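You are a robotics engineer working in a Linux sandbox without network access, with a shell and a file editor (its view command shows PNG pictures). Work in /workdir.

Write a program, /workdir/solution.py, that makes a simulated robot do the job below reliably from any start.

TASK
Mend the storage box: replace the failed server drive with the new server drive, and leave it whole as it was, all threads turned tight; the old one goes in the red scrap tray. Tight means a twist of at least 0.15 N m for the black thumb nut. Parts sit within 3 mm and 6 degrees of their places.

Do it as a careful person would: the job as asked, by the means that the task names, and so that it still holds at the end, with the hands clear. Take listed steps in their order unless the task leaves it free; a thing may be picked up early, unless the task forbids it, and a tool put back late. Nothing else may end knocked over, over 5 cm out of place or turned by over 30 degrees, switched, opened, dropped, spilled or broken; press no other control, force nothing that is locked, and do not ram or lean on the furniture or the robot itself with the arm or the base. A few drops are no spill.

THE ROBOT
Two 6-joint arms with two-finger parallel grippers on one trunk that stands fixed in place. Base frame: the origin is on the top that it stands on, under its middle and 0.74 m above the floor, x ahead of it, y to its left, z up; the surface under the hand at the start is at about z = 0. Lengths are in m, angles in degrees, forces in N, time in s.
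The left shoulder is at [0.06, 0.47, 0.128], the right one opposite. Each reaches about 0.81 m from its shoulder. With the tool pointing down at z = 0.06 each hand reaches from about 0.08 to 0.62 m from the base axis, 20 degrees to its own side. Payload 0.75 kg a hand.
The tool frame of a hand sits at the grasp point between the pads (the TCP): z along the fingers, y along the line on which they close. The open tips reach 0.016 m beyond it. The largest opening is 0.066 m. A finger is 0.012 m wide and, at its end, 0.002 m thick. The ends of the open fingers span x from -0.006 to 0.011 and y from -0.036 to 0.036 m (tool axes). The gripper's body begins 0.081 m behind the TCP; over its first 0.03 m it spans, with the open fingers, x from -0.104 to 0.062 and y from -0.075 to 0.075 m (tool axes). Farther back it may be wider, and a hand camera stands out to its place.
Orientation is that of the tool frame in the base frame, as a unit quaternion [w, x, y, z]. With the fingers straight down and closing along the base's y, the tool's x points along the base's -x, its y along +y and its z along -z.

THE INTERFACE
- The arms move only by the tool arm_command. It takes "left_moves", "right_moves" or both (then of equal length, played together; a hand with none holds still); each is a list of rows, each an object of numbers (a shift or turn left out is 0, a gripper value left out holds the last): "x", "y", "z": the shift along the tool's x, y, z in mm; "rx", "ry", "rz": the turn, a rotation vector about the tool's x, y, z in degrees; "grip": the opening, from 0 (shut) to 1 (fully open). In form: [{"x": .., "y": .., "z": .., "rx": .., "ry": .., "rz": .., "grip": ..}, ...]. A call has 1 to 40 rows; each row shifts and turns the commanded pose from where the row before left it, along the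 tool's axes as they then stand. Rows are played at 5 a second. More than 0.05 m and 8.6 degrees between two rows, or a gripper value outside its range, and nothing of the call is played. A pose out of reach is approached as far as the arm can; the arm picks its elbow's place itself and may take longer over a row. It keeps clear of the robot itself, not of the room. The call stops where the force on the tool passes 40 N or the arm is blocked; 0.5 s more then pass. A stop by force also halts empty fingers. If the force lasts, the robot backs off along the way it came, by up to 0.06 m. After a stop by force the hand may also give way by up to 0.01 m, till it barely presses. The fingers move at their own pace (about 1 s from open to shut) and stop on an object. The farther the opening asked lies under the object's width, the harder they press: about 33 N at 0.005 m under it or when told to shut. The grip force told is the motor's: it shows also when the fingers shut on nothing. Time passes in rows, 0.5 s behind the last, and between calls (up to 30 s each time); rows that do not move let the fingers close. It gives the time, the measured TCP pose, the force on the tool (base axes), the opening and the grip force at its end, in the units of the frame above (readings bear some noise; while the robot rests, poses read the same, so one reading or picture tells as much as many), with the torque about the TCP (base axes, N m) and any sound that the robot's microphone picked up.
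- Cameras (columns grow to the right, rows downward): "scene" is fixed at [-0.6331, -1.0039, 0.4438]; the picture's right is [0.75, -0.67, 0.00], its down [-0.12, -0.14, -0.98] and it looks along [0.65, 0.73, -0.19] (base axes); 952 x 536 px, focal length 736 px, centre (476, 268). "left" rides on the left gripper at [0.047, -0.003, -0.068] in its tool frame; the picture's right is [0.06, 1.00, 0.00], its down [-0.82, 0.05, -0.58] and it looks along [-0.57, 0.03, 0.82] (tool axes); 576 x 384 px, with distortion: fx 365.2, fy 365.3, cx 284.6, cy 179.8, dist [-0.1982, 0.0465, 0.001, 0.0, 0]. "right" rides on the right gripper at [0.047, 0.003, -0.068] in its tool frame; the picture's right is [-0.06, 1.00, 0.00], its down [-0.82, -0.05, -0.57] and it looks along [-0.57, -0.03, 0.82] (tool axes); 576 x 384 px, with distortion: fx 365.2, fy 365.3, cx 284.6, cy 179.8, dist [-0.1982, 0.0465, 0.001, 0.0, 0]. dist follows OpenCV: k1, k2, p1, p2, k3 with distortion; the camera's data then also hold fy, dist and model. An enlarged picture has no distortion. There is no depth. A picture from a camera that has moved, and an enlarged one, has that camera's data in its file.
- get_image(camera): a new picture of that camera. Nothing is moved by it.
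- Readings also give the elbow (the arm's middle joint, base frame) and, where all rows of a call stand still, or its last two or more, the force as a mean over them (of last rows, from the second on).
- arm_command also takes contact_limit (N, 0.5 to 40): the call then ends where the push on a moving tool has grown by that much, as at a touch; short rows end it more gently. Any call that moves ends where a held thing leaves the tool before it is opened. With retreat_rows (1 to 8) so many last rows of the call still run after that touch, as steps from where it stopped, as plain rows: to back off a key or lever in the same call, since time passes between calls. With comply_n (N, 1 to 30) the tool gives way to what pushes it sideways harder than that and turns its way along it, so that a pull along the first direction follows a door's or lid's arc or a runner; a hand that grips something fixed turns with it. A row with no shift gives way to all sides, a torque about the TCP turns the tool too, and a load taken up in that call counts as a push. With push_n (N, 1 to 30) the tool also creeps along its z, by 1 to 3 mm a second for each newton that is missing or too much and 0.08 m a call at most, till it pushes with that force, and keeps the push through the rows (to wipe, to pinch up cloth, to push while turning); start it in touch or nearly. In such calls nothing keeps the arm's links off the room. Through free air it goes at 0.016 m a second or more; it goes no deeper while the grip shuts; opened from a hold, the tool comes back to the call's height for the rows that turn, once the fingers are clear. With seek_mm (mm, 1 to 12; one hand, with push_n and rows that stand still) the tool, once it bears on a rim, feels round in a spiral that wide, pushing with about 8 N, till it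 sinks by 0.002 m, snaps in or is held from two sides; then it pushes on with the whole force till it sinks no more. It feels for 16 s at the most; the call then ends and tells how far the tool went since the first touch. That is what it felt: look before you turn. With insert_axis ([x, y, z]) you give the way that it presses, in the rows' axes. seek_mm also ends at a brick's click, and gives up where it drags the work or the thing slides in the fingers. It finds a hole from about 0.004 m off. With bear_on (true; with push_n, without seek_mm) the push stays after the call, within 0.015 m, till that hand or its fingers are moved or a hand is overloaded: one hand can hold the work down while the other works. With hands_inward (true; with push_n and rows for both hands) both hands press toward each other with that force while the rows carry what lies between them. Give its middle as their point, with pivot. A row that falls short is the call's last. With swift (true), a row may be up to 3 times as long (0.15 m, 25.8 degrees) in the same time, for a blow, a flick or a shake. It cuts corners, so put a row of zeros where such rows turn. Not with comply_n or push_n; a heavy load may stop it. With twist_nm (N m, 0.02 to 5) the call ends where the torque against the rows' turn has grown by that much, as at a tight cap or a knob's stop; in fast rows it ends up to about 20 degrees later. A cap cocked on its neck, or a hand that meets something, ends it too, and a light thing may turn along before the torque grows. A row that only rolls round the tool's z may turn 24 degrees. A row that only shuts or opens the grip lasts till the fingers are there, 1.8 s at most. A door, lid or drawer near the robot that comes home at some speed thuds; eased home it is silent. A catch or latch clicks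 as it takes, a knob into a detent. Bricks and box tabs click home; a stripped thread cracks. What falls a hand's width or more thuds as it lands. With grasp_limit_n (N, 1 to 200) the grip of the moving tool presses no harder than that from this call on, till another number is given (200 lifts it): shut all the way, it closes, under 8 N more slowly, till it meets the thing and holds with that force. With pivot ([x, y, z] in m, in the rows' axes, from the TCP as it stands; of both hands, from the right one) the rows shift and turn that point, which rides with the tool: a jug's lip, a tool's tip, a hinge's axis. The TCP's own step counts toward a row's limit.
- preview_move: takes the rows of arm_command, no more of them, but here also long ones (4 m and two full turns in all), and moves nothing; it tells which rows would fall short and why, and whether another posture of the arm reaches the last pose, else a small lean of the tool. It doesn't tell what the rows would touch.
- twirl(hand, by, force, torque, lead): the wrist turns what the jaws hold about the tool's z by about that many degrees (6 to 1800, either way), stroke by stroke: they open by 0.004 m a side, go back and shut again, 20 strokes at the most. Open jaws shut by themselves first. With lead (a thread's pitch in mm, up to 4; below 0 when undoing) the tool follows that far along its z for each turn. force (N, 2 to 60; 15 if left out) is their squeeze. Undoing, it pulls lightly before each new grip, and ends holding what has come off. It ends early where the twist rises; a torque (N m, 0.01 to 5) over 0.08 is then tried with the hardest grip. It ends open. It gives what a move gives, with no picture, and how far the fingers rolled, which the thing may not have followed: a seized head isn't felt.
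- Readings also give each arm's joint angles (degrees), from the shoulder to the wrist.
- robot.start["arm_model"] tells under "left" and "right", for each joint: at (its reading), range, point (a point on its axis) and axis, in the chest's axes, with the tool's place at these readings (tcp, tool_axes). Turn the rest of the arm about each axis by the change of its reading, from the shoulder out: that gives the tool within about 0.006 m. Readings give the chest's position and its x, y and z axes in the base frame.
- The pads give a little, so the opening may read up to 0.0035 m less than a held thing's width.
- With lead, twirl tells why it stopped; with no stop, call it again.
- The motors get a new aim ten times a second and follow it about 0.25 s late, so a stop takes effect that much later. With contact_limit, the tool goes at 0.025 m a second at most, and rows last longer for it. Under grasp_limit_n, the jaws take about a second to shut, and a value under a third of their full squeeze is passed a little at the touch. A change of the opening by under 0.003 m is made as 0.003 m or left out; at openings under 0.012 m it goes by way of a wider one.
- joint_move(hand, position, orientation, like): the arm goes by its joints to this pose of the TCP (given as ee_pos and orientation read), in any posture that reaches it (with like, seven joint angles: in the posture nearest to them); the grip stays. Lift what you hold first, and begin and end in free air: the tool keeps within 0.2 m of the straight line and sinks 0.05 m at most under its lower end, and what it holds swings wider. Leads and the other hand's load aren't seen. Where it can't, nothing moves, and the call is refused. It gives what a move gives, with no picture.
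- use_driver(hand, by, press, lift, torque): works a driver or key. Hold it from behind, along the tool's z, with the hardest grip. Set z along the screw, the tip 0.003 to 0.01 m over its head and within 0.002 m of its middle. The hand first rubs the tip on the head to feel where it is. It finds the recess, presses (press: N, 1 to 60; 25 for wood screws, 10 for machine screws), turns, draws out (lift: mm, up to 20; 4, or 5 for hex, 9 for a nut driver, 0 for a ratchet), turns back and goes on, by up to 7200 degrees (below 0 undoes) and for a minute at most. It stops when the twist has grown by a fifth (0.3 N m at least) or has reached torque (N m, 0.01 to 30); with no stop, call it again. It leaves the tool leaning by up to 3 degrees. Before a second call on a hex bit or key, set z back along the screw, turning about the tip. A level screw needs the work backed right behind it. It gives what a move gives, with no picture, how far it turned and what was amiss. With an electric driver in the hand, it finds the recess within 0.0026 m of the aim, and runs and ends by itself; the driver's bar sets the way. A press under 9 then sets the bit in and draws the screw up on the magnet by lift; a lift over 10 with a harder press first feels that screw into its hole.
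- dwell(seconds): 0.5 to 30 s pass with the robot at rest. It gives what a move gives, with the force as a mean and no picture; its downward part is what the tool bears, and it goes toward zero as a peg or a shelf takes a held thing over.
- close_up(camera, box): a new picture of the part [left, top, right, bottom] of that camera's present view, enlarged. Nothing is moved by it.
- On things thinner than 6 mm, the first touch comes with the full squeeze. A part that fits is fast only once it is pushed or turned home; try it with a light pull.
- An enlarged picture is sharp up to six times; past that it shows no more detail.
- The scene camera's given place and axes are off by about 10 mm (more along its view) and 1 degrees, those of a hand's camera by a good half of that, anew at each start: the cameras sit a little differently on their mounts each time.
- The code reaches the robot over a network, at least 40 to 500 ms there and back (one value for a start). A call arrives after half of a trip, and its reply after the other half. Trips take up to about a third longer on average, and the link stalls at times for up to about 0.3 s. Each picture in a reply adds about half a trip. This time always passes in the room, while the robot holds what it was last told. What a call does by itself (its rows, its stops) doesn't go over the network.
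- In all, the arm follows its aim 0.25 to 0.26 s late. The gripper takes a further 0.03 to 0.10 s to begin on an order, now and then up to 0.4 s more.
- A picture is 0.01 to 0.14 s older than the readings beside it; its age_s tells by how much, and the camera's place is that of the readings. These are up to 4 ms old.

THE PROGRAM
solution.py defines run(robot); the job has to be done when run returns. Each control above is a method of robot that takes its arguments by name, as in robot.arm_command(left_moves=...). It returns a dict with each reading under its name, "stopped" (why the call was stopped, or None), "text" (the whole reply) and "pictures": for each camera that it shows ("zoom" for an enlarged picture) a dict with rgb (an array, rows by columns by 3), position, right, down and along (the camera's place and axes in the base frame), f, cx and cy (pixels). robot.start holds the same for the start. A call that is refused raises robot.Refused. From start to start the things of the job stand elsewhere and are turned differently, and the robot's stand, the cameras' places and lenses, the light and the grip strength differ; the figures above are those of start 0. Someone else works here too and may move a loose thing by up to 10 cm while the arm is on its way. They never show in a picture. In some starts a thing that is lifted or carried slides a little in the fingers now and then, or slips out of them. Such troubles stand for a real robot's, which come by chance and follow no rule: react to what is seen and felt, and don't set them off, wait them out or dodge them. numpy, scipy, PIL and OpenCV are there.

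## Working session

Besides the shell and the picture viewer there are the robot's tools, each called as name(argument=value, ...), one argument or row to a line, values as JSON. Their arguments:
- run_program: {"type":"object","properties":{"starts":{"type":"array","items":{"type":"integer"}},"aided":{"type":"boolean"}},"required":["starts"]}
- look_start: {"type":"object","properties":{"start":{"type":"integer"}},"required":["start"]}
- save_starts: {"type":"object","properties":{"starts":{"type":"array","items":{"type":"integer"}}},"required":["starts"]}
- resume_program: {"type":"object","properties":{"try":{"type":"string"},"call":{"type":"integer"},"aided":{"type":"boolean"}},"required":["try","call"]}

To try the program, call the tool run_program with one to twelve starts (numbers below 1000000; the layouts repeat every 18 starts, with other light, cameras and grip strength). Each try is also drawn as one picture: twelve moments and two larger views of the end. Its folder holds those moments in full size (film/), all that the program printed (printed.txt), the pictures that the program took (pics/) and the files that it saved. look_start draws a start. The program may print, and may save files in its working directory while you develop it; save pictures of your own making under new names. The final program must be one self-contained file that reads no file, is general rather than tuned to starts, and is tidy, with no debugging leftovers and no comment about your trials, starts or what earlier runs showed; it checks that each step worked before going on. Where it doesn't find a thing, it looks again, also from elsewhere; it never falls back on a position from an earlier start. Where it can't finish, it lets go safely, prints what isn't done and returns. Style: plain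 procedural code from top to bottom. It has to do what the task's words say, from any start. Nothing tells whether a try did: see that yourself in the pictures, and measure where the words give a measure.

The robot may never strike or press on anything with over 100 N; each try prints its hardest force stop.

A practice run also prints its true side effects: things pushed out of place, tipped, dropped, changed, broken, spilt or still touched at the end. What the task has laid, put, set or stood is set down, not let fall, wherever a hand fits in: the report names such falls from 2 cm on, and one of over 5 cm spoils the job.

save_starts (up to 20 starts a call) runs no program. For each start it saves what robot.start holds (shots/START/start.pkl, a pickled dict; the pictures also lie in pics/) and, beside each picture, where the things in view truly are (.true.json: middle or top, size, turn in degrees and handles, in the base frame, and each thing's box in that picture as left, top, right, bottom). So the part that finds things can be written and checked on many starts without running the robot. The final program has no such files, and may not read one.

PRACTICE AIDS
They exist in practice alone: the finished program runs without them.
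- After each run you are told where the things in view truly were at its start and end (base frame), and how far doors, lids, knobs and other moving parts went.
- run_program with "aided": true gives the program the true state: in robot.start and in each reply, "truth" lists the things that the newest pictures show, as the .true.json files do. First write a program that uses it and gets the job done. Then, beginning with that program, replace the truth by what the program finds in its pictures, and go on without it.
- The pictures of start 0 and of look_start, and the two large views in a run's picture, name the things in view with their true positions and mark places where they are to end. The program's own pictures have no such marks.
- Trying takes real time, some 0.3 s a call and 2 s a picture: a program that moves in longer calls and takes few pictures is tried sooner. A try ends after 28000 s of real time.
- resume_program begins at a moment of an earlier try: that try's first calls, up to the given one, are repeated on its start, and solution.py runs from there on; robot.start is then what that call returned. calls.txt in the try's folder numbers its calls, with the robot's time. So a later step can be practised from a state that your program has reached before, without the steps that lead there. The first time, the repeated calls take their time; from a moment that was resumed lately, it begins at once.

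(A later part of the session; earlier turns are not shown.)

```bash
cd /workdir/dev; cat p7_plan.py
```

```text
# ---------------------------------------------------------------- planning ways, views, grasps and free spots

def arm_frames(hand, q):
    """The poses of the tool and of the forearm's end."""
    T = forward(hand, q)
    return T, frame(T[:3, 3] - HAND * T[:3, 2], rot([0, 0, -SIDE[hand] * q[0]]) @ rot([0, q[1] + q[2], 0]))


def terrain(rim, without=(), arm=None):
    """The heights of all that stands on the table, and of an arm that is in the way, widened by a rim."""
    heights = S["heights"]
    for name in S["parts"]:
        if name not in without:
            heights = stamp(heights, MODEL[name], where(name))
    if arm:
        for solids, T in zip((GRIPPER, FOREARM_SHAPE), arm_frames(arm, inverse(arm, where(arm)))):
            heights = stamp(heights, solids, T)
    return widened(heights, rim)


def under(heights, points):
    cells = np.clip(np.round((points[:, :2] - AREA[0]) / CELL).astype(int), 0, np.array(heights.shape[::-1]) - 1)
    return heights[cells[:, 1], cells[:, 0]]


def room(hand, q, heights, load=GRIPPER_POINTS):
    """By how much each point of the forearm, and each given point of the tool, clears the heights."""
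    tool, forearm = arm_frames(hand, q)
    points = np.vstack([apply(tool, load), apply(forearm, FOREARM_POINTS)])
    return points[:, 2] - under(heights, points)


def lifted(hand, T, height):
    """The pose raised toward a height, as far as the arm reaches."""
    rises = np.arange(height - T[2, 3], 0, -0.005)
    return next((raised(T, rise) for rise in rises if margin(hand, raised(T, rise)) > 0), T)


def load_of(hand):
    """Points that fill a gripper and what it holds, in the tool's axes."""
    return np.vstack([GRIPPER_POINTS] + [apply(inv(where(hand)) @ where(n), lattice(MODEL[n], 0.025)) for n in riders(hand)])


def low_route(hand, goal):
    """Poses, from over the start to over the goal, that carry a part as low as the things under it allow; or None."""
    heights, load = terrain(0.025, riders(hand), OTHER[hand]), load_of(hand)
    direct = [forward(hand, q) for q in np.linspace(inverse(hand, where(hand)), inverse(hand, goal), 40)]
    bulges, best = np.minimum(1, 1.5 * np.sin(np.linspace(0, np.pi, 40))), (np.inf, None)
    for inward, turn in itertools.product((0, 0.05, 0.1, 0.2, -0.05), (0, 40, -40)):
        poses = []
        for T, bulge in zip(direct, bulges):
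            out = (T[:3, 3] - shoulder(hand)) * [1, 1, 0]
            T = frame(-unit(out) * bulge * min(inward, np.linalg.norm(out) - 0.28)) @ T @ flat(0, 0, turn * bulge)
            poses.append(raised(T, 0.03 + (under(heights, apply(T, load)) - apply(T, load)[:, 2]).max()))
        needed = np.array([T[2, 3] for T in poses])
        needed[[0, -1]] = np.maximum(needed[[0, -1]], [where(hand)[2, 3], goal[2, 3]])
        steps = [0] + [np.linalg.norm(gap(A, B) * [1, 1, 0, 2, 2, 2]) / 1000 for A, B in zip(poses, poses[1:])]
        along = np.cumsum(steps)
        z = (needed - 1.3 * np.maximum(np.abs(along - along[:, None]) - max(steps), 0)).max(1)
        poses = [raised(T, height - T[2, 3]) for T, height in zip(poses, z)]
        cost = z**2 @ steps
        if cost < best[0] and all(margin(hand, T) > 1 and room(hand, inverse(hand, T), heights, load).min() > 0.02 for T in poses):
            best = (cost, poses)
    return best[1]


def route(hand, goal, rim=0.02):
    """Poses, from over the start to over the goal, through which the arm can swing freely; None if there are none."""
    low = riders(hand) and low_route(hand, goal)
    if low:
        return low
    heights, load = terrain(rim, riders(hand), OTHER[hand]), load_of(hand)
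    levels = np.arange(0.13 + load[:, 2].max(), 0.42, 0.02)
    ends = [[inverse(hand, lifted(hand, T, height)) for T in (where(hand), goal)] for height in levels]
    rng, best = np.random.default_rng(0), (np.inf, 0, np.zeros((2, 3)), [], 0.0)
    for attempt in range(250):
        k, detours = attempt, best[2]
        if attempt >= len(levels):
            k = np.clip(best[1] + rng.integers(-1, 2), 0, len(levels) - 1)
            detours = detours + rng.normal(size=(2, 3)) * [0.03, 0.03, 20] * rng.random() * 2
        way = list(np.linspace(*ends[k], 4))
        for i, (x, y, turn) in enumerate(detours, 1):
            T = forward(hand, way[i])
            T = frame([x, y, max(levels[k] - T[2, 3], 0)]) @ T @ flat(0, 0, turn)
            way[i] = np.clip(inverse(hand, T), JOINT_LOW + 6, JOINT_HIGH - 6)
        free = np.array([room(hand, q, heights, load) for a, b in zip(way, way[1:]) for q in np.linspace(a, b, 10)])
        lack = np.maximum(0.02 - free, 0).sum()
        if lack < best[0]:
            best = (lack, k, detours, way, free.min())
        if lack == 0 or attempt > 40 and best[4] > 0:
            return [forward(hand, q) for q in best[3]]
    return route(hand, goal, 0.005) if rim > 0.005 else None


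def travel(hand, goal, opening=None):
    """Go up, over all that is in the way, and down to a pose in free air."""
    step = gap(goal, where(hand))
    if np.linalg.norm(step[:2]) < 15 and np.linalg.norm(step[3:]) < 10:
        return line(hand, goal, opening=opening)
    poses = route(hand, goal)
    if not poses:
        raise Trouble("the %s arm has no free way" % hand)
    if poses[0][2, 3] - where(hand)[2, 3] > 0.003:
        line(hand, poses[0])
    swing(hand, poses[1:], opening)
    if np.linalg.norm(gap(where(hand), goal)[:3]) > 10:
        line(hand, goal)
    if np.linalg.norm(gap(where(hand), goal)[:3]) > 25:
        raise Trouble("the %s arm falls short" % hand)


def upright(hand, place, turn):
    """The tool straight down at a place, with the wrist turned so far from its middle."""
    out = np.asarray(place) - shoulder(hand)
    return downward(place, np.degrees(np.arctan2(out[1], out[0])) + turn)


def rest_pose(hand):
    return upright(hand, [0.26, 0.46 * SIDE[hand], 0.32], 0)


def park(hand):
    """Draw a hand back; if the other arm bars its way, that goes first."""
    if np.linalg.norm(gap(where(hand), rest_pose(hand))[:3]) > 30:
        if not riders(OTHER[hand]) and not route(hand, rest_pose(hand)):
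            travel(OTHER[hand], rest_pose(OTHER[hand]), FULL_OPENING)
        travel(hand, rest_pose(hand), FULL_OPENING)


def viewpoints(hand, target, distance, leans):
    """The poses in free air from which a hand's camera looks at a point."""
    heights, poses = terrain(0.04, arm=OTHER[hand]), []
    for yaw, lean, farther in itertools.product(range(0, 360, 20), leans, (0, 0.07)):
        T = downward(ORIGIN, yaw, lean)
        T[:3, 3] = target - apply(T @ S[hand]["mount"], np.array([0, -0.17, 1]) * (distance + farther))
        if margin(hand, T) > 3 and room(hand, inverse(hand, T), heights).min() > 0.03 and T[2, 3] > 0.15:
            poses.append(T)
    return poses


def edges_from(hand, T, name):
    """How many edge points of a part the hand's camera would show from a tool pose."""
    eye = inv(T @ S[hand]["mount"])
    return visible_edges(S[hand]["lens"], assembly(name), eye @ where(name), surroundings(hand, eye, name))[3].sum()


def holds(name, spare=False):
    """The ways to hold a part, as tool poses in its frame, each with its drawback; spare ones are for tight corners."""
    grip = GRIP[name]
    leans, shifts = ((0, 15, -15, 30, -30), (0, grip["aside"], -grip["aside"])) if spare else (grip["leans"], (0,))
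    return [(downward([shift, 0, grip["height"] - PAD], turn, lean) @ frame([0, 0, -PAD]), abs(lean) / 4 + 100 * abs(shift))
            for shift in set(shifts) for lean in leans for turn in grip["turns"]]


def obstacles(name, rim, extra=()):
    """What the gripper has to clear at a part: where that stands on the table, and where it sits in the box."""
    maps = [terrain(0, without) for without in ([name], [name, "chassis"] + riders("chassis"))]
    maps = [widened(stamp(heights, extra, where("tray")), rim) for heights in maps]
    return [np.where(heights > 0.002, heights, -1) for heights in maps]


def pinches(name):
    """The ways to pinch a fallen part: tool poses in its frame, each with the part's width there and the open gripper's points."""
    found = []
    for point, turn, width in PINCHES[name]:
        points = lattice(gripper(min(width + 18, 66) / 1000), 0.01)
        for lean, back in itertools.product(range(0, 360, 9), (0, 180)):
            hold = frame(np.array(point) / 1000, rot(turn) @ rot([0, lean, 0])) @ flat(0, 0, back, -PAD) @ frame([-0.002, 0, 0])
            if apart(apply(hold, points), MODEL[name], np.eye(4)) > 0.001:
                found.append((hold, width / 1000, points))
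    return found


def headroom(T, heights=None, points=GRIPPER_POINTS):
    """By how much a gripper at T clears the heights, or the bare table; its far parts are given more room."""
    placed = apply(T, points)
    return (placed[:, 2] + 0.05 * (points[:, 2] - 0.016) - (0 if heights is None else under(heights, placed))).min()


def side_by_side(T):
    """Whether the pads are level with each other, so that a part can tip between them."""
    return abs(T[2, 1]) < 0.2


def stance(name, hold, points):
    """How a part in this hold is best let go on the table, and its worth: most if it gets upright, else less the lower its top.

    Where the gripper would meet the table, the part is let go leaning by as much as it rights itself.
    """
    if name not in S["fallen"]:
        return 1, np.eye(4)
    best = (-2, resting(name, rot(tipping(-hold[:3, 2]))))
    for up in [np.array([0, 0, 1.0]), np.array([0, 0, -1.0])] + [rot([0, 0, turn])[0] for turn in SIDES[name]]:
        R = rot(tipping(up))
        ease_off = unit(tipping(-(R @ hold[:3, :3])[:, 2]))
        for lean in range(0, 1 + (TOPPLE[name] if up[2] > 0 else 15 * (name in NUTS)), 5):
            pose = resting(name, rot(lean * ease_off) @ R)
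            T = pose @ hold
            if headroom(T, None, points) > -0.001 and T[2, 2] < -0.05:
                fall = 0 if up[2] <= 0 or side_by_side(T) else apply(pose, centre_of(name))[2] - centre_of(name)[2]
                best = max(best, (up[2] - lean / 200 - T[2, 2] / 5 - 3 * fall, pose), key=lambda found: found[0])
                break
    return best


def ease(hand, name, pose, hold, maps, lift=0.05):
    """How easily a hand holds a part at a pose and lifts it from there, up to 15; at 0 it only just can."""
    T, in_box = pose @ hold, pose[2, 3] > 0.012 and name not in S["fallen"]
    reach = min(margin(hand, T), margin(hand, raised(T, GRIP[name]["lift"] if in_box else lift)), margin(hand, backed(name, T, 0.04)), 15)
    return reach if reach < 0 else min(reach, 1000 * room(hand, inverse(hand, T), maps[int(in_box)], OPEN_POINTS[name]).min())


def backed(name, T, distance):
    """The tool pose from which the hand comes in to a part: straight above, or along the fingers to a fallen one."""
    return T @ frame([0, 0, -distance]) if name in S["fallen"] else raised(T, distance)


def reaching(name, poses, points):
    """The hands that reach these tool poses at a fallen part, each with how easily, up to 15; none if the points don't fit."""
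    placed, others = np.vstack([apply(T, points) for T in poses]), [n for n in S["parts"] if n != name]
    if headroom(poses[0], S["heights"], points) < -0.001 or any(apart(placed, MODEL[n], where(n)) < 0.002 for n in others):
        return []
    heights = terrain(0.01, [name])
    eases = [min(min(margin(hand, T), 1000 * room(hand, inverse(hand, T), heights, points[:0]).min(), 15) for T in poses)
             for hand in SIDE]
    return [(hand, reach) for hand, reach in zip(SIDE, eases) if reach > 1]


def choose_pinch(name):
    """The hand, hold and width with which a fallen part is taken best, so as to set it down nearer to upright; or None."""
    best, bonus = (-np.inf, None), {hand: min(elbow_room(hand, name), 0) / 10 for hand in SIDE}
    for hold, width, points in pinches(name):
        T, off_centre = where(name) @ hold, np.linalg.norm(apply(hold, [0, 0, PAD]) - centre_of(name))
        for hand, reach in reaching(name, (T, backed(name, T, 0.04), raised(T, 0.04)), points) if headroom(T) > -0.01 else ():
            worth = stance(name, hold, points)[0] - T[2, 2] / 10 - 3 * off_centre + reach / 100 + bonus[hand]
            best = max(best, (worth, (hand, hold, width)), key=lambda found: found[0])
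    return best[1]


def choose_drag(name, topple=False):
    """The hand, the pose of its shut fingertips on a part, and the way along which to draw it; or None.

    The way leads out of a tight place or, with topple, to the side on which the part's foot is.
    """
    corners = apply(where(name), corners_of(name))
    top, space = np.r_[corners.mean(0)[:2], corners[:, 2].max()], distances(terrain(0, [name]) > corners[:, 2].min() + 0.004)
    ways = [length * rot([0, 0, turn])[0] for length in (0.03, 0.06) for turn in range(0, 360, 15)]
    way = max(ways, key=lambda way: under(space, top + np.outer(np.linspace(0.1, 1, 10), way)).sum())
    way, behinds = (where(name)[:3, 2] * [-0.025, -0.025, 0], (-0.002,)) if topple else (way, (0, 0.004, 0.007))
    shut, best = lattice(gripper(0), 0.01), (-np.inf, None)
    for behind, lean, yaw, turn in itertools.product(behinds, (0, 15, 30, 45), range(0, 360, 30), (0, 90, 180)):
        T = downward(top - behind * unit(way), yaw, lean) @ flat(0, 0, turn) @ frame([-0.003, 0, -0.016])
        for hand, reach in reaching(name, (T, frame(way) @ T, backed(name, T, 0.04)), shut):
            worth = reach - lean / 5 + 1500 * behind * (reach > 3)  # pressed behind its middle, the part doesn't tip
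            best = max(best, (worth, (hand, T, way)), key=lambda found: found[0])
    return best[1]


def distances(taken):
    return cv2.distanceTransform((~taken).astype(np.uint8), cv2.DIST_L2, 5) * CELL


def bare_places(hand, name):
    """The places on the table that a hand reaches, the roomiest first, and a map of how much bare table is round each."""
    heights, places = terrain(0, [name]), level(0, 0.02).reshape(-1, 3)
    space, clear = distances(heights > 0), distances(heights > 0.06)
    reach = np.linalg.norm(places[:, :2] - shoulder(hand)[:2], axis=1)
    worth = np.minimum(under(clear, places), 0.2) + np.minimum(under(space, places), 0.14) / 2
    worth -= np.linalg.norm(places - where("chassis")[:3, 3], axis=1) / 20 + np.maximum(np.abs(reach - 0.39) - 0.08, 0)
    good = (reach > 0.26) & (reach < 0.56) & (places[:, 0] > 0.05) & (under(space, places) > 0.025)
    return places[good][np.argsort(-worth[good])], space


def spots_for(hand, name, hold, goals, rim, least):
    """Poses with a rim of bare table round them, the roomiest first, at which a hand can set down a part in this hold.

    With goals, only those from which a hand can take the part on to one of them.
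    """
    (places, space), corners = bare_places(hand, name), lattice(MODEL[name], 0.02)
    lie = stance(name, hold, lattice(gripper(opening_for(name)), 0.01))[1]
    maps, near = obstacles(name, 0.01 + rim / 2, FULL_TRAY), obstacles(name, 0.01)
    onward = [(taker, way) for taker in SIDE for way, _ in holds(name)
              if any(ease(taker, name, goal, way, near) > least for goal in goals)]
    for place, yaw in itertools.product(places[under(space, places) > rim], range(0, 360, 30)):
        pose = flat(*place[:2], yaw) @ lie
        if (under(space, apply(pose, corners)).min() > rim and ease(hand, name, pose, hold, maps, 0.12) > least
                and (not goals or any(ease(taker, name, pose, way, maps, 0.12) > least for taker, way in onward))):
            yield pose


def free_spot(hand, name, goals=()):
    """A pose on the bare table to which a hand can carry the part that it holds."""
    hold, barred = inv(where(name)) @ where(hand), []
    for rim, least in MARGINS:
        for pose in spots_for(hand, name, hold, goals, rim, least):
            if all(np.linalg.norm(gap(pose, tried) / [80, 80, 80, 45, 45, 45]) > 1 for tried in barred):
                if route(hand, raised(pose, 0.04) @ hold):
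                    return pose
                barred.append(pose)
                if len(barred) % 5 == 0:
                    break
    raise Trouble("there is no free spot for the " + name)


def elbow_room(hand, name):
    """A measure of the room that a hand has for laying a part down; below 0 there is little or none."""
    counts = [len(list(itertools.islice(spots_for(hand, name, holds(name)[0][0], (), *margins), 50))) for margins in MARGINS]
    return 2 * np.log(np.array(counts) + 0.1).sum()


def choose_grasp(name, pose, goals=()):
    """The best hand and hold for taking a part from a pose to one of the goals, with that goal; None if there is none.

    Without goals, a hand is the better the more room it has for laying the part down.
    """
    bonus = {hand: 0 if goals else elbow_room(hand, name) for hand in SIDE}
    for rim, spare in ((0.015, False), (0.01, False), (0.01, True), (0.005, False), (0.005, True)):
        maps, best = obstacles(name, rim), (-np.inf, None)
        for hand, (hold, drawback) in itertools.product(SIDE, holds(name, spare and not goals and pose[2, 3] < 0.012)):
            start = ease(hand, name, pose, hold, maps)
            for goal in (goals or [pose]) if start > 1 and (hand, name, S["parts"][name]["owner"]) not in S["barred"] else ():
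                least = min(start, ease(hand, name, goal, hold, maps))
                worth = least - drawback - np.linalg.norm(pose[:3, 3] - shoulder(hand)) + bonus[hand]
                if least > 1 and worth > best[0]:
                    best = (worth, (hand, hold, goal))
        if best[1]:
            return best[1]
    return None


def apart(points, solids, T):
    """The least distance between points and the solids at T."""
    local = apply(inv(T), points)
    return min(np.linalg.norm(local - np.clip(local, *bounds(solid)), axis=1).min() for solid in solids)


def run_up(T):
    """The poses through which a leaning tool comes in over the pose T."""
    return [raised(T, 0.015) @ frame([0, 0, -back]) for back in (0.12, 0.06, 0)]


def pressing_pose(hand):
    """Where a hand's shut fingertips best hold the box down, on a sound drive or an end wall, while the other hand pulls."""
    shut, pulled = lattice(gripper(0), 0.015), S["seat"]["old drive"][0, 3]
    maps = [terrain(0.01, arm=OTHER[hand])] + [terrain(0.005)] * 2
    tool, forearm = arm_frames(OTHER[hand], inverse(OTHER[hand], where(OTHER[hand])))
    busy = [(gripper(0.015), tool), (gripper(0.015), raised(tool, 0.035)), (FOREARM_SHAPE, forearm)]
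    ledges = [(SEAT[bay][0, 3], 0.116, 0.016, (45, 60), range(0, 360, 15)) for bay in BAYS if bay in S["parts"]]
    ledges += [(0.108 * s, 0.0705, 0.006, (60, 70), range(90 * s + 30, 90 * s + 151, 15)) for s in BOTH]
    best = (0, None)
    for (x, z, tip, leans, yaws), y in itertools.product(ledges, (-0.024, 0, 0.024)):
        leverage = min(min((0.18 + s * x) / (0.11 + s * pulled) for s in BOTH), (0.085 - abs(y)) / 0.052, 1.25)
        for yaw, lean, turn in itertools.product(yaws, leans, range(0, 360, 90)):
            T = where("chassis") @ downward([x, y, z], yaw, lean) @ flat(0, 0, turn) @ frame([-0.003, 0, -tip])
            way = run_up(T)
            reach = margin(hand, T) > 2 and min(margin(hand, pose) for pose in way)
            if reach > 2 and all(room(hand, inverse(hand, pose), heights, shut).min() > 0 for pose, heights in zip(way, maps)):
                own = [apply(pose, shut) for pose in way] + [apply(arm_frames(hand, inverse(hand, T))[1], FOREARM_POINTS)]
                free = min(apart(np.vstack(own), solids, pose) for solids, pose in busy)
                worth = 40 * leverage + 500 * min(free, 0.03) + min(reach, 12) / 2
                if free > 0.006 and worth > best[0]:
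                    best = (worth, T)
                    trace('press', 'lev %.2f free %.3f reach %.0f yaw %d lean %d turn %d x %d y %d' % (leverage, free, reach, yaw, lean, turn, x * 1000, y * 1000))
    return best[1]
```

```bash
cd /workdir/dev; sed -n 1,360p p8_skills.py
```

```text
# ---------------------------------------------------------------- looking

def survey(shift=0.0):
    """Take pictures all over the table from high above it."""
    pics = []
    for hand in SIDE:
        for k, (x, y) in enumerate(((0.26 - shift, 0.46), (0.38, 0.22 + shift), (0.16 + shift, 0.1))):
            for turn in (-135, -45, 45, 135)[::(-1)**k]:
                swing(hand, [upright(hand, [x, y * SIDE[hand], 0.32], turn + 600 * shift)], FULL_OPENING)
                pics.append(picture(hand))
        swing(hand, [rest_pose(hand)])
    return pics


def middle_of(name):
    """The middle of a part's upper half, and the distance from which it fits well into a picture."""
    corners = lattice(assembly(name), 1)
    low, high = corners.min(0), corners.max(0)
    distance = 0.16 + 0.4 * (high - low)[:2].max() + 0.12 * (name in S["fallen"])
    return apply(where(name), low + (high - low) * [0.5, 0.5, 0.75]), distance


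def look_at(hand, name, earlier=(), faces=0):
    """A picture of a part from where the hand sees most of it, and from another side than the earlier pictures.

    With faces, views along the part's x are preferred: they show the drives' labels.
    """
    if not riders(OTHER[hand]):
        park(OTHER[hand])
    target, distance = middle_of(name)
    sides = [unit(inv(pic["eye"])[:3, 3] - target) for pic in earlier if pic["hand"] == hand]

    def worth(T):
        side = unit((T @ S[hand]["mount"])[:3, 3] - target)
        new = min([0.8] + [np.linalg.norm(side - other) for other in sides])
        return (1 + edges_from(hand, T, name)) * new * (1 + faces * (side @ where(name)[:3, 0])**2)

    poses = viewpoints(hand, target, distance, (-15, 5, 25))
    if not poses:
        return []
    travel(hand, max(poses, key=worth), FULL_OPENING)
    return [picture(hand)]


def nearer_hands(name):
    return sorted(SIDE, key=lambda hand: np.linalg.norm(where(name)[:3, 3] - shoulder(hand)))


def locate(name, hand=None):
    """Find a part where it was last seen, else round about there, else anywhere on the table."""
    hand = hand or nearer_hands(name)[0]
    seated = S["parts"][name]["owner"] == "chassis"
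    name = "chassis" if seated else name
    loosen(name, [3, 3, 0.2, 0.1, 0.1, 2])
    pics, feet = [], (0, 0.004) if "drive" in name else (0,)
    for looker in (hand, hand, OTHER[hand]):
        new = look_at(looker, name, pics)
        pics += new
        if new and (see(new[0], name, 0.72) or len(pics) > 1 and identify(name, pics, feet)):
            return
    for looker in SIDE:
        park(looker)
    if not identify(name, pics + survey(), feet):
        if name in GRIP:
            S["fallen"][name] = GRIP[name]["width"]
        raise Trouble("the %s can't be found" % name)


def find_label(pics):
    """Tell which of the new drive's broad faces bears the label."""
    name, close = "new drive", []
    for hand in nearer_hands(name) * 3:
        for pic in look_at(hand, name, close, 20):
            close.append(pic)
            pics = pics + [dict(pic, eye=inv(where(hand + " camera")))] if see(pic, name) else pics
        label = label_votes(name, 1, pics) - label_votes(name, -1, pics)
        trace('label', label)
        if abs(label) > 0.9:
            break
    put(name, where(name) @ flat(0, 0, 180 * (label < 0)), [3, 3, 0.5, 0.5, 0.5, 2])


def inspect(name):
    """Pictures of a fallen part from four sides, as they are and, if it is small in them, enlarged."""
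    pics, close, place = [], [], apply(where(name), centre_of(name))
    for hand in np.repeat(nearer_hands(name), 4):
        for pic in look_at(hand, name, pics) if len(pics) < 4 else ():
            middle = np.clip(project(pic, apply(pic["eye"], place)), 60, np.array(pic["rgb"].shape[1::-1]) - 60)
            pics.append(pic)
            close.append(picture(hand, np.r_[middle - 60, middle + 60]) if name in NUTS else pic)
    for landmark in ("chassis", "tray"):
        loosen(landmark, [2, 2, 0, 0, 0, 1])
        review(pics, landmark)
    review(pics + close)
    return pics, close


def changes_on_table(name):
    """Look all over the table again, for what may be the part and wasn't there at first."""
    for hand in SIDE:
        park(hand)
    loosen("chassis", [3, 3, 0, 0, 0, 2])
    pics = survey()
    review(pics, "chassis")
    return [evidence(pic, name, before) for pic, before in zip(pics, S["survey"])]


def find_fallen(name):
    """Find a fallen part in whatever pose: where it was let go, else round about there, else anywhere on the table."""
    spots, views, changes = np.vstack([level(z, 0.01).reshape(-1, 3) for z in np.arange(0.008, 0.22, 0.016)]), [], []
    for attempt in range(11):
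        for look in range(3):  # what shows aside of where it was sought gets another look
            place, (pics, close) = apply(where(name), centre_of(name)), inspect(name)
            away = np.linalg.norm((spots - place)[:, :2], axis=1)
            near = [evidence(pic, name, rim=rim) for pic in close for rim in (0.015, 0.005)]
            poses = likely_poses(name, near + (views + changes) * (name not in NUTS), spots[away < 0.05])
            matches = pics and (choose_pose(name, close, poses) or name in NUTS and choose_pose(name, close, resting_poses(name)))
            aside = np.linalg.norm(apply(where(name), centre_of(name)) - place)
            if matches and aside < 0.06:
                return
            views += [evidence(pic, name) for pic in pics]
            if not matches and (look or aside < 0.02):
                break
        changes += changes_on_table(name) if attempt == 1 else []
        views, changes = ([played_down(view, place, 0.04 * bool(attempt)) for view in group] for group in (views, changes))
        for pose, _ in likely_poses(name, changes + views * (attempt % 2 == 0), spots[away < (2 if attempt else 0.25)])[:1]:
            put(name, pose, FIXED)
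    raise Trouble("the fallen %s can't be found" % name)


def watch(hand, name, axis):
    """Bring the other hand to where it sees both the box and the part held over it, looking along an axis of the box."""
    other, target = OTHER[hand], apply(where("chassis"), [0, 0, 0.14])

    def worth(T):
        across = abs(unit((T @ S[other]["mount"])[:3, 3] - target) @ where("chassis")[:3, axis])
        return edges_from(other, T, name) * edges_from(other, T, "chassis")**0.5 * (0.1 + across**2)

    poses = viewpoints(other, target, 0.27, (10, 25, 40, 55))
    if poses:
        travel(other, max(poses, key=worth), FULL_OPENING)
    return [hand] + [other] * bool(poses)


def check_hold(name, hands):
    """Measure anew how a part sits in the fingers; the cameras of these hands look at it, and at the box if it is near."""
    hand = S["parts"][name]["owner"]
    pics = [picture(looker) for looker in hands]
    near = np.linalg.norm(where(name)[:2, 3] - where("chassis")[:2, 3]) < 0.12
    start, fits = (S["x"], S["P"]), []
    for slip in (0.7, 4):
        S["x"], S["P"] = start[0].copy(), start[1].copy()
        give(name, slip * np.array([1, 0.1, 1, 0.15, 1.5, 0.15]))  # it slides and turns in the plane of the pads
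        matches = [see(pic, name, 0.6) for pic in pics]
        fits.append((sum(np.array([found["count"], found["score"]]) for found in matches if found), S["x"], S["P"]))
    S["x"], S["P"] = fits[int(np.all(0.96 * fits[1][0] > fits[0][0]))][1:]  # a long slide has to fit clearly better
    loosen("chassis", [0.4, 0.4, 0, 0, 0, 0.15])
    for pic in pics if near else ():
        see(pic, "chassis", 0.6)


# ---------------------------------------------------------------- taking and setting down

def carrying(name, pose):
    """The tool pose that puts a held part at a pose."""
    return pose @ inv(S["parts"][name]["pose"] @ nudge(value(name)))


def glance(hand, name, least):
    """Tell whether a part shows right under the hand, and refine its place."""
    pic, seated = picture(hand), S["parts"][name]["owner"] == "chassis"
    give("chassis" if seated else name, [1, 1, 0, 0, 0, 0.5], where("chassis" if seated else name)[:3, 3])
    return any([seated and see(pic, "chassis"), see(pic, name, least)])


def reach_for(hand, name, hold):
    """Bring the open fingers round a part, looking on the way; close by, the hand's shadow hides some of its edges."""
    def grasp(height=0.0):
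        return backed(name, where(name) @ hold, height)

    park(OTHER[hand])
    travel(hand, grasp(0.04) if name in S["fallen"] else lifted(hand, grasp(), grasp()[2, 3] + 0.05), opening_for(name))
    for height, least in ((0.022, 0.55), (0, 0.48), (None, 0.4)):
        if not glance(hand, name, least) and name not in S["fallen"]:
            raise Trouble("the %s isn't where it was" % name)
        if height is not None:
            line(hand, grasp(height), 8)
            settle(hand, lambda: grasp(height), [1, 1, 2 if height else 1, 0.7, 0.7, 1], tries=5)


def close_on(hand, name):
    set_grip(hand, 0)
    if not holding(hand, name):
        set_grip(hand, opening_for(name))
        raise Trouble("the fingers didn't close on the " + name)


def pull(hand, name, start, forces):
    """Pull a part straight up from the tool pose start, harder and harder; tells whether it came along."""
    q = readings_for(hand, start)
    for force in forces:
        S["heard"], free_rise = "", gap(forward(hand, q + leaning_on(hand, [0, 0, force])), forward(hand, q))[2]
        stopped, rise = bear(hand, q, force), gap(where(hand), start)[2]
        trace('pull', force, gap(where(hand), start), 'of %.0f' % free_rise, S["reply"][hand + "_contact_force"], S[hand]["width"])
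        if not holding(hand, name):
            return False
        if S["heard"] or rise > 0.6 * free_rise:
            bear(hand, readings_for(hand, raised(start, rise / 1000)), 0)
            return True
        if stopped:
            break
    bear(hand, q, 0)
    return False


def hold_down(hand, T):
    """Lean on the box with the shut fingertips, at the tool pose T in the box's frame."""
    for k in range(3):
        (line if k else travel)(hand, run_up(where("chassis") @ T)[k], opening=0)
        see(picture(hand), "chassis", 0.6)
    settle(hand, lambda: run_up(where("chassis") @ T)[-1], [1.5, 1.5, 4, 2, 2, 2], tries=4)
    line(hand, raised(where("chassis") @ T, -0.004), 3, free=False, contact_limit=6)
    bear(hand, S[hand]["q"], -30)
    trace('held down', offset(where("chassis") @ T, where(hand)), S["reply"][hand + "_contact_force"])


def unplug(hand, name):
    """Pull a drive off its plug; if that takes more than the box weighs, the other hand holds the box down."""
    start, held, other = where(hand), inv(where(hand)) @ where(name), OTHER[hand]
    free = pull(hand, name, start, (10, 14, 18))
    T = None if free or not holding(hand, name) else pressing_pose(other)
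    if T is not None:
        hold_down(other, inv(where("chassis")) @ T)
        free = pull(hand, name, start, (24, 29, 34, 39, 44))
        bear(other, S[other]["q"], 0)
        for pose in run_up(T)[::-2]:
            line(other, pose, 10, free=False)
    if not free:
        S["barred"] = [(hand, name, "chassis")] * (T is None and holding(hand, name))
        set_grip(hand, GRIP[name]["opening"])
        line(hand, raised(where(hand), 0.04), 8)
        raise Trouble("the %s doesn't come free" % name)
    put(name, held, [1, 0.3, 1, 0.4, 1, 0.4], hand)
    park(other)


def holes_of(name):
    """The lower mouths of a part's two holes, in the box's frame."""
    depth = ROD_TIP - SEAT[name][2, 3] - ON_RODS[name]
    return apply(inv(where("chassis")) @ where(name), [[s * ROD, 0, depth] for s in BOTH])


def level_on_rod(hand, name):
    """A part that hangs askew on a rod binds there: turn it level about that hole, so that no corner comes down."""
    T, corners = where(name), corners_of(name)
    aside, hole = min((np.hypot(abs(hole[0]) - ROD, hole[1]), tuple(hole)) for hole in holes_of(name))
    if aside < 0.012 and 0.85 < abs(T[2, 2]) < np.cos(np.radians(1.5)):
        goal = nudge(np.r_[ORIGIN, tipping(T[:3, 2] * np.sign(T[2, 2]))], apply(where("chassis"), hole)) @ T
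        goal = raised(goal, max((apply(T, corners) - apply(goal, corners))[:, 2].max(), 0))
        line(hand, carrying(name, goal), 2, free=False, contact_limit=12)


def pick(hand, name, hold):
    """Take a part and lift it clear of where it was; one that fell may be caught on the box, and is lifted the more gently."""
    owner = S["parts"][name]["owner"]
    reach_for(hand, name, hold)
    close_on(hand, name)
    start = where(hand)
    if owner and "drive" in name:
        unplug(hand, name)
    else:
        hand_to(name, hand, np.full(6, 0.4))
    top = start[2, 3] + (GRIP[name]["lift"] if owner else 0.04)
    for limit in (12, 12, 14, 16, 18, 20) if name in S["fallen"] else (20, 22, 24, 26, 28, 30):
        if name in ON_RODS:
            level_on_rod(hand, name)
        stopped = line(hand, raised(where(hand), max(top - where(hand)[2, 3], 0.01)), 5, free=False, contact_limit=limit)
        check_hold(name, [hand])
        if not stopped and where(hand)[2, 3] > top - 0.016:
            return
    line(hand, start, 5, free=False, contact_limit=12)
    let_go(hand, name, owner)
    raise Trouble("the %s is caught and can't be lifted" % name)


def unhook(hand, name):
    """Open the fingers by stages; a pad that has caught on the handle and drags it along is scraped off lengthwise."""
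    for opening, force in ((0.03, 12), (0.042, 15), (0.054, 18), (0.066, 20)):
        before = where(name)
        set_grip(hand, opening)
        loosen(name, [1, 5, 0.5, 0.5, 0.5, 1])
        dragged = not see(picture(hand), name, 0.6) or abs(offset(before, where(name), [0, 0, 0.1])[1]) > 3.5
        trace('unhook', offset(before, where(name), [0, 0, 0.1]))
        if not dragged:
            return
        T, shifts = where(hand), np.outer(np.sin(np.linspace(0, 2 * np.pi, 13)), 0.014 * before[:3, 0])
        path = [readings_for(hand, frame(shift) @ T) + leaning_on(hand, [0, 0, -force]) for shift in shifts]
        play(hand, path + [readings_for(hand, T)], free=False)
        loosen(name, [8, 3, 0.5, 0.5, 0.5, 2])
        see(picture(hand), name, 0.6)


def let_go(hand, name, owner=None):
    """Open the fingers and draw them straight up off a part."""
    hand_to(name, owner, [0.7, 0.7, 1, 0.5, 0.5, 0.5])
    if name == "hood" and name not in S["fallen"]:
        unhook(hand, name)
    set_grip(hand, max(opening_for(name), S[hand]["width"]))
    T = where(hand)
    line(hand, backed(name, T, 0.04) if name in S["fallen"] else lifted(hand, T, T[2, 3] + 0.045), 8)


def tip_down(hand, name):
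    """Lower a part that leans on one end, in an arc about that end; it turns between the pads as the tool comes upright."""
    T, corners = where(hand) @ frame([0, 0, PAD]), apply(where(name), corners_of(name))
    foot, turn, back = corners[corners[:, 2].argmin()], tipping(where(name)[:3, 2]), tipping(-T[:3, 2])
    path = [frame(apply(nudge(np.r_[ORIGIN, share * turn], foot), T[:3, 3]), rot(0.7 * share * back) @ T[:3, :3])
            for share in np.linspace(0, 0.95, 25)]
    put(name, inv(path[-1] @ frame([0, 0, -PAD])) @ nudge(np.r_[ORIGIN, 0.95 * turn], foot) @ where(name), SEATED, hand)
    play(hand, [readings_for(hand, pose @ frame([0, 0, -PAD])) for pose in path], free=False, contact_limit=15)


def set_down(hand, name, pose):
    travel(hand, carrying(name, raised(pose, 0.04)))
    check_hold(name, [hand])
    if not line(hand, carrying(name, raised(pose, 0.008)), 8, free=False, contact_limit=32):
        settle(hand, lambda: carrying(name, raised(pose, 0.008)), [3, 3, 1.5, 0.8, 0.8, 3], tries=4)
        line(hand, carrying(name, raised(pose, -0.0015)), 3, free=False, contact_limit=12)
    if pose[2, 2] > 0 and abs(pose[2, 0]) > 0.2 and name in ON_RODS and side_by_side(where(hand)):
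        tip_down(hand, name)
    let_go(hand, name)
    if name not in S["fallen"]:
        put(name, flat(*where(name)[:2, 3], heading(where(name)), pose[2, 3]), [1.5, 1.5, 0.5, 0.2, 0.2, 1])
        if not see(picture(hand), name, 0.6):
            locate(name, hand)


def lay_aside(hand, name, goals=()):
    set_down(hand, name, free_spot(hand, name, goals))


def fetch(name, goals):
    """Take a part with a hand that reaches one of the goals(), if need be by way of the table; gives hand and goal."""
    for _ in range(2):
        choice = choose_grasp(name, where(name), goals())
        locate(name, choice and choice[0])
        choice = choose_grasp(name, where(name), goals())
        if choice:
            pick(choice[0], name, choice[1])
            return choice[0], choice[2]
        choice = choose_grasp(name, where(name))
        if not choice:
            break
        pick(choice[0], name, choice[1])
        lay_aside(choice[0], name, goals())
    raise Trouble("the %s is out of reach" % name)
```

```bash
cd /workdir/dev; sed -n 361,700p p8_skills.py; cat p9_job.py
```

```text
def drag(hand, name, T, way):
    """Press on a part with the shut fingertips, at the tool pose T, and draw it along a way."""
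    park(OTHER[hand])
    hold = inv(where(name)) @ T
    travel(hand, backed(name, T, 0.04), 0)
    glance(hand, name, 0.5)
    line(hand, backed(name, where(name) @ hold, 0.006), 8)
    settle(hand, lambda: raised(where(name) @ hold, 0.005), [1, 1, 2, 2, 2, 2], tries=5)
    path = [frame(share * way) @ where(name) @ hold for share in np.r_[0, 0, np.linspace(0, 1, 20)]]
    play(hand, [readings_for(hand, pose) + leaning_on(hand, [0, 0, -5]) for pose in path], free=False)
    trace('dragged', gap(where(hand), path[-1]), S["reply"][hand + "_contact_force"])
    line(hand, backed(name, path[-1], 0.04), 8, free=False)
    put(name, frame(way) @ where(name), FIXED)


def recover(name):
    """Find a fallen part and move it, by stages if need be, till it stands upright on the bare table or lies in its place."""
    for stage in range(6):
        find_fallen(name)
        pose = where(name)
        stands = pose[2, 2] > 0.98
        roomy = under(distances(terrain(0, [name]) > 0), apply(pose, corners_of(name))).min() > 0.015
        if alike(name, pose, seat_of(name)) and abs(off_seat(name)[2]) < 3:
            return hand_to(name, "chassis", FIXED)
        if stands and roomy or name == "old drive" and in_tray(name, pose):
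            return
        push = name == "bar" and roomy and abs(pose[2, 2]) < 0.2 and stage % 3 < 2 and choose_drag(name, topple=True)
        pinch = not push and choose_pinch(name)
        push = push or not pinch and not roomy and choose_drag(name)
        if pinch:
            hand, hold, S["fallen"][name] = pinch
            pick(hand, name, hold)
            lay_aside(hand, name)
        elif push:
            drag(push[0], name, *push[1:])
        elif stands:
            return
        else:
            raise Trouble("the fallen %s is out of reach" % name)
    raise Trouble("the fallen %s can't be set upright" % name)


def seat_of(name, height=0.0):
    return where("chassis") @ raised(S["seat"][name], height)


def off_seat(name):
    """How far a part lies from its seat."""
    return offset(seat_of(name), where(name))


def feel_about(hand, T, force, width):
    """Lean on what lies under the tool pose T and rub to and fro, so that a hole finds its rod."""
    out = unit((T[:3, 3] - shoulder(hand)) * [1, 1, 0])
    side, lean = np.cross([0, 0, 1], out), leaning_on(hand, [0, 0, -force])
    path = [readings_for(hand, T), readings_for(hand, T) + lean]
    for k in range(1, 33):
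        shift = min(1, k / 8) * np.sin(k * np.pi / 2) * out + np.interp(k, [0, 8, 24, 32], [0, 1, -1, 0]) * side
        path.append(readings_for(hand, frame(width * shift) @ T) + lean)
    play(hand, path, free=False)


# ---------------------------------------------------------------- the steps of the job

def take_off(name):
    """Lift the hood, the fan bridge or the clamp bar off the rods and lay it on the table."""
    if S["parts"][name]["owner"] != "chassis":
        return locate(name)
    hand, _ = fetch(name, tuple)
    lay_aside(hand, name)


def put_on(name):
    """Thread the clamp bar, the fan bridge or the hood onto the rods and let it down to its seat."""
    hand, _ = fetch(name, lambda: [seat_of(name)])
    tips = ON_RODS[name]

    def over(height):
        return carrying(name, seat_of(name, height))

    travel(hand, over(GRIP[name]["lift"]))
    lookers = watch(hand, name, 1)
    check_hold(name, lookers)
    settle(hand, lambda: over(GRIP[name]["lift"]), [2, 2, 5, 1, 1, 0.7], tries=4)
    for attempt in range(6):
        line(hand, over(tips + 0.005), 6, free=False)
        check_hold(name, lookers)
        settle(hand, lambda: over(tips + 0.003), [0.8, 0.8, 1.5, 0.6, 0.4, 0.3], tries=6)
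        feel_about(hand, over(tips), 2.5 + 0.3 * attempt, 0.002 + 0.0004 * attempt)
        line(hand, over(tips - 0.003), 2, free=False)
        check_hold(name, lookers)
        if holes_of(name)[:, 2].max() < ROD_TIP - 0.0015:
            break
    else:
        line(hand, over(GRIP[name]["lift"]), 6, free=False)
        park(OTHER[hand])
        raise Trouble("the %s doesn't go onto the rods" % name)
    for _ in range(4):
        line(hand, over(-0.001), 3, free=False, contact_limit=12)
        if off_seat(name)[2] < 4:
            break
        feel_about(hand, over(off_seat(name)[2] / 1000), 1.5, 0.001)
    let_go(hand, name, "chassis")
    confirm_seat(name, lookers)


def looks_seated(name, pics):
    """Measure a part and the box, each by itself, and tell whether the part lies on its seat."""
    hand_to(name, None, [1, 1, 2, 1, 1, 0.5])
    loosen("chassis", [1, 1, 0, 0, 0, 0.4])
    seen = [(see(pic, "chassis"), see(pic, name, 0.6))[1] for pic in pics]
    hand_to(name, "chassis", FIXED)
    trace('seat', off_seat(name))
    return any(seen) and (np.abs(off_seat(name)) < [6, 6, 3, 2, 1.5, 3]).all()


def confirm_seat(name, lookers):
    """Check that a part has come all the way down, where rods or guides centre it; from then on it counts as seated."""
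    pics = [picture(looker) for looker in lookers]
    further = (looks_seated(name, look_at(hand, name, pics)) for hand in nearer_hands("chassis"))
    if not looks_seated(name, pics) and not any(further):
        raise Trouble("the %s isn't in its place" % name)
    absorb("chassis", name, ORIGIN, S["seat"][name], np.diag([1, 1, 1, 1, 1, 4.0]))
    put(name, S["seat"][name], SEATED, "chassis")


def grip_nut(hand, name, turn):
    """Turn the open fingers back round a nut, till the wrist stands at turn, centre them on it and shut them."""
    def grasp():
        return upright(hand, apply(where(name), [0, 0, GRIP[name]["height"]]), turn)

    set_grip(hand, 0.036)
    roll(hand, S[hand]["q"][5] * SIDE[hand] - readings_for(hand, grasp())[5] * SIDE[hand])
    glance(hand, name, 0.5)
    settle(hand, grasp, [0.8, 0.8, 1, 0.6, 0.6, 6], tries=5)
    close_on(hand, name)


def turn_nut(hand, name, turn, pause=0):
    torque = roll(hand, turn, pause)
    part = S["parts"][name]
    part["pose"] = raised(part["pose"], -PITCH * turn / 360)
    part["pose"][2, 3] = np.clip(part["pose"][2, 3], 0.151, 0.156)
    return torque


def comes_off(hand):
    """Pull lightly at a nut, again and again; one that its thread still holds is left as it was."""
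    start, q = where(hand), S[hand]["q"]
    for force in (2, 2, 3, 3, 3):
        rise = gap(where(hand), start)[2] / 1000
        play(hand, [readings_for(hand, raised(start, rise + 0.0015)) + leaning_on(hand, [0, 0, force])], free=False)
        trace('pull', force, gap(where(hand), start)[:3], S["reply"][hand + "_contact_force"])
        if gap(where(hand), start)[2] > 3.5:
            return True
    play(hand, [q], free=False)
    return False


def reach_for_nut(name, turn):
    """Bring a hand round a nut that is on its rod; gives that hand."""
    choice = choose_grasp(name, where(name))
    locate(name, choice and choice[0])
    choice = choose_grasp(name, where(name))
    if not choice:
        raise Trouble("the %s is out of reach" % name)
    grasp = upright(choice[0], apply(where(name), [0, 0, GRIP[name]["height"]]), turn)
    reach_for(choice[0], name, inv(where(name)) @ grasp)
    return choice[0]


def unscrew(name):
    """Undo a thumb nut and lay it on the table."""
    if S["parts"][name]["owner"] != "chassis":
        return locate(name)
    hand = reach_for_nut(name, -STROKE / 2)
    for _ in range(16):
        grip_nut(hand, name, -STROKE / 2)
        turn_nut(hand, name, -STROKE)
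        if S["parts"][name]["pose"][2, 3] > 0.1545 and holding(hand, name) and comes_off(hand):
            break
    else:
        raise Trouble("the %s doesn't come off" % name)
    put(name, inv(raised(downward(ORIGIN, 0), GRIP[name]["height"])), [1, 0.3, 1, 0.5, 0.5, 0], hand)
    line(hand, raised(where(hand), GRIP[name]["lift"]), 5)
    lay_aside(hand, name)


def start_nut(name):
    """Set a thumb nut on its rod and turn it till the thread holds it; gives the hand that is still on it."""
    hand, _ = fetch(name, lambda: [seat_of(name) @ flat(0, 0, yaw) for yaw in range(0, 360, 60)])

    def over(height):
        T = upright(hand, seat_of(name, 0.006 + height)[:3, 3], STROKE / 2)
        return frame(-T[:3, :3] @ (inv(where(hand)) @ where(name))[:3, 3]) @ T

    travel(hand, over(0.02))
    for attempt in range(5):
        check_hold(name, [hand])
        held = inv(where(hand)) @ where(name)
        if np.linalg.norm(held[:2, 3]) > 0.003 or held[2, 2] > -np.cos(np.radians(5)):
            raise Trouble("the %s sits askew in the fingers" % name)
        line(hand, over(0.004), 5)
        settle(hand, lambda: over(0.003), [0.6, 0.6, 1.5, 0.6, 0.6, 6], tries=6)
        line(hand, over(0), free=False)
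        play(hand, [readings_for(hand, over(-0.0005)) + leaning_on(hand, [0, 0, -3])], free=False)
        trace('nut down', off_seat(name), S["reply"][hand + "_contact_force"])
        if attempt:
            feel_about(hand, over(-0.0005), 3, 0.001 + 0.0005 * attempt)
        roll(hand, STROKE)
        if not comes_off(hand):
            put(name, raised(S["seat"][name], 0.0045), SEATED, "chassis")
            return hand
        line(hand, raised(where(hand), 0.012), 5)
        swing(hand, [over(0.015)])
    S["fallen"][name] = GRIP[name]["width"]  # to be looked over: it may be upside down
    raise Trouble("the %s doesn't take the thread" % name)


def screw_on(name):
    """Put a thumb nut on its rod and turn it till the twist has risen enough over that of the free thread."""
    hand = reach_for_nut(name, STROKE / 2) if S["parts"][name]["owner"] == "chassis" else start_nut(name)
    running, enough, rises = S["running"].setdefault((hand, name), []), TIGHT, [0, 0]
    for _ in range(16):
        grip_nut(hand, name, STROKE / 2)
        turned, peak = 0, 0
        while turned < STROKE:
            step = 10 if max(rises[-4:]) > 0.07 else 100 if S["parts"][name]["pose"][2, 3] > 0.1522 else 30
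            step = min(step, STROKE - turned)
            twist, turned = turn_nut(hand, name, step, 2), turned + step
            running += [min(twist, 0.15)] * (len(running) < 12)
            rises.append(twist - np.median(running))
            peak = max(peak, rises[-1])
            trace('twist %s %d %d %.2f %.2f w %.4f' % (name, _, turned, twist, rises[-1], S[hand]["width"]))
            if sorted(rises)[-3] > enough:  # single readings are noisy
                set_grip(hand, GRIP[name]["opening"])
                line(hand, raised(where(hand), 0.04), 8)
                return confirm_seat(name, [hand])
            if S[hand]["width"] < 0.0207 or peak > max(0.15, rises[-1] + 0.12):  # the fingers slide: grip anew
                enough = max(enough - 0.015, 0.18)
                break
    raise Trouble("the %s doesn't get tight" % name)


def find_failed_drive():
    """Tell the bay of the drive with the red stripe, and which way the drives' labels face."""
    pics, stripe = [], [[0, y, 0.1] for y in np.linspace(-0.025, 0.025, 9)]
    for hand in nearer_hands("chassis") * 3:
        for pic in look_at(hand, "chassis", pics, 20 * bool(pics)):
            see(pic, "chassis")
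            pics.append(dict(pic, eye=inv(where(hand + " camera"))))
        red = [count_colour(pics, apply(where(bay), stripe), "red")[1].sum() for bay in BAYS]
        label = label_votes(BAYS[-1], 1, pics) - label_votes(BAYS[0], -1, pics)
        trace('red', red, 'label', label)
        if sorted(red)[-1] > 6 + 2 * sorted(red)[-2] and abs(label) > 0.9:
            break
    else:
        raise Trouble("the failed drive can't be told from the others")
    for bay in BAYS:
        S["seat"][bay] = SEAT[bay] @ flat(0, 0, 180 * (label < 0))
        put(bay, S["seat"][bay], SEATED, "chassis")
    bay = BAYS[int(np.argmax(red))]
    del S["parts"][bay]
    S["seat"]["old drive"] = S["seat"]["new drive"] = S["seat"][bay]
    put("old drive", S["seat"][bay], SEATED, "chassis")


def tray_spots():
    return [where("tray") @ flat(x, y, yaw, 0.004)
            for x, y in ((0, 0), (-0.02, -0.035), (-0.02, 0.035), (0.02, -0.035), (0.02, 0.035)) for yaw in range(0, 360, 45)]


def scrap_old_drive():
    """Pull the failed drive and stand it in the tray."""
    locate("tray")
    if in_tray("old drive", where("old drive")):
        return
    hand, spot = fetch("old drive", tray_spots)
    spot = inv(where("tray")) @ spot
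    travel(hand, carrying("old drive", where("tray") @ raised(spot, 0.05)))
    if not see(picture(hand), "tray", 0.6):
        raise Trouble("the tray isn't where it was")
    set_down(hand, "old drive", where("tray") @ spot)


def fit_new_drive():
    """Slide the new drive into the empty bay and press it home."""
    name = "new drive"
    hand, _ = fetch(name, lambda: [seat_of(name)])

    def over(height):
        return carrying(name, seat_of(name, height))

    travel(hand, over(GRIP[name]["lift"]))
    lookers = watch(hand, name, 0)
    heights = [GRIP[name]["lift"], 0.065]
    for attempt in range(5):
        for height in heights:
            line(hand, over(height), 8, free=False)
            check_hold(name, lookers)
            settle(hand, lambda: over(height), [1, 1, 4, 0.7, 0.7, 1], [0, 0, 0.1], tries=5)
        S["heard"] = ""
        line(hand, over(0.002), 5, free=False, contact_limit=12)
        if off_seat(name)[2] > 6:
            feel_about(hand, over(off_seat(name)[2] / 1000), 4, 0.003 + 0.0007 * attempt)
            line(hand, over(0.002), 5, free=False, contact_limit=12 + 2 * attempt)
        if off_seat(name)[2] < 6:
            break
        heights = [off_seat(name)[2] / 1000 + 0.006]
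    else:
        line(hand, over(GRIP[name]["lift"]), 6, free=False)
        raise Trouble("the new drive doesn't go into its bay")
    for force in (12, 18, 24, 30, 35, 40, 45):
        stopped = bear(hand, readings_for(hand, over(0)), -force)
        trace('push', force, off_seat(name), S["reply"][hand + "_contact_force"], S["heard"])
        if S["heard"] or stopped:
            break
    snapped = bool(S["heard"])
    bear(hand, readings_for(hand, over(0)), 0)
    let_go(hand, name, "chassis")
    confirm_seat(name, lookers)
    if not snapped:
        raise Trouble("the new drive hasn't snapped home")


def get_ready():
    """Raise the hands, and learn how each camera sees its own fingers."""
    for hand in SIDE:
        line(hand, raised(where(hand), max(0.32 - where(hand)[2, 3], 0.005)))
        swing(hand, [rest_pose(hand)])
    for hand in SIDE:
        for opening in (0.03, FULL_OPENING):
            set_grip(hand, opening)
            pic = picture(hand)
            see_fingers(pic)
        if pic["rgb"].std() < 5:
            raise Trouble("the %s camera shows nothing" % hand)
        S[hand]["lens"] = dict(pic, hidden=finger_mask(pic, pic["eye"] @ where(hand), FULL_OPENING))
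        S[hand]["black"] = np.median(pic["rgb"][S[hand]["lens"]["hidden"] > 0], 0).astype(np.float32)


def find_things():
    """Find the box, the tray and the new drive, and map what else stands on the table."""
    put("chassis", flat(9, 9, -90), FIXED)
    for name in ("hood",) + NUTS:
        put(name, SEAT[name], SEATED, "chassis")
    pics, missing = [], {"chassis": 0, "tray": 0, "new drive": 0.004}
    for shift in (0, 0.04, -0.04):
        pics += survey(shift)
        missing = {name: foot for name, foot in missing.items() if not identify(name, pics, (foot,))}
        if not missing:
            break
    else:
        raise Trouble("can't find: " + ", ".join(missing))
    S["survey"] = pics[:]
    put("holder", raised(where("new drive"), -0.004), FIXED)
    S["heights"] = survey_heights(pics, {"chassis": 0.04, "tray": 0.02, "holder": 0.03})
    find_label(pics)
    close = []
    for hand in ["left"] * 3 + ["right"] * 3:
        for pic in look_at(hand, "chassis", close):
            see(pic, "chassis", 0.7)
            close.append(pic)


def uncover(*names):
    for name in names:
        put(name, SEAT[name], SEATED, "chassis")


def free_hands():
    """Set down whatever a hand still holds, and draw both hands back."""
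    for hand in sorted(SIDE, key=lambda hand: len(riders(hand))):
        for name in riders(hand):
            lay_aside(hand, name)
        if S[hand]["width"] < 0.06:
            set_grip(hand, S[hand]["width"] + 0.008)
        park(hand)


def let_down():
    """As a last resort, lower what a hand holds till it rests on something, and let go there."""
    for hand in SIDE:
        for name in riders(hand):
            height = apply(where(name), corners_of(name))[:, 2].min()
            line(hand, raised(where(hand), -height), 5, free=False, contact_limit=12)
            let_go(hand, name)


STEPS = [("getting ready", get_ready), ("finding the things", find_things),
         ("undoing the left nut", unscrew, "left nut"), ("undoing the right nut", unscrew, "right nut"),
         ("taking off the hood", take_off, "hood"), ("", uncover, "bridge", "bar", *BAYS),
         ("taking off the fan bridge", take_off, "bridge"), ("taking off the clamp bar", take_off, "bar"),
         ("finding the failed drive", find_failed_drive), ("scrapping the failed drive", scrap_old_drive),
         ("fitting the new drive", fit_new_drive), ("putting on the clamp bar", put_on, "bar"),
         ("putting on the fan bridge", put_on, "bridge"), ("putting on the hood", put_on, "hood"),
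         ("tightening the left nut", screw_on, "left nut"), ("tightening the right nut", screw_on, "right nut"),
         ("drawing back the hands", free_hands)]


def attempt(step, *args):
    """Do a step, starting it over with free hands after a trouble; tells whether it got done."""
    for again in range(6):
        try:
            if again:
                free_hands()
                for name in list(S["fallen"]):
                    recover(name)
                    del S["fallen"][name]
                    if name == "new drive" and not S["parts"][name]["owner"]:
                        find_label([])
            step(*args)
            return True
        except Exception as trouble:  # a refused call, or a picture that makes no sense, is met in the same way
            print("Trouble:", trouble)
    return False


def give_up(steps):
    """Leave things safe, and tell what isn't done."""
    for way_out in (free_hands, let_down, free_hands):
        try:
            way_out()
        except Exception as trouble:
            print("Trouble:", trouble)
    print("Not done:", ", ".join(title for title, *_ in steps if title))


def run(robot):
    begin(robot)
    for k, (title, step, *args) in enumerate(STEPS):
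        if not attempt(step, *args):
            return give_up(STEPS[k:])
    print("The box is mended.")
```

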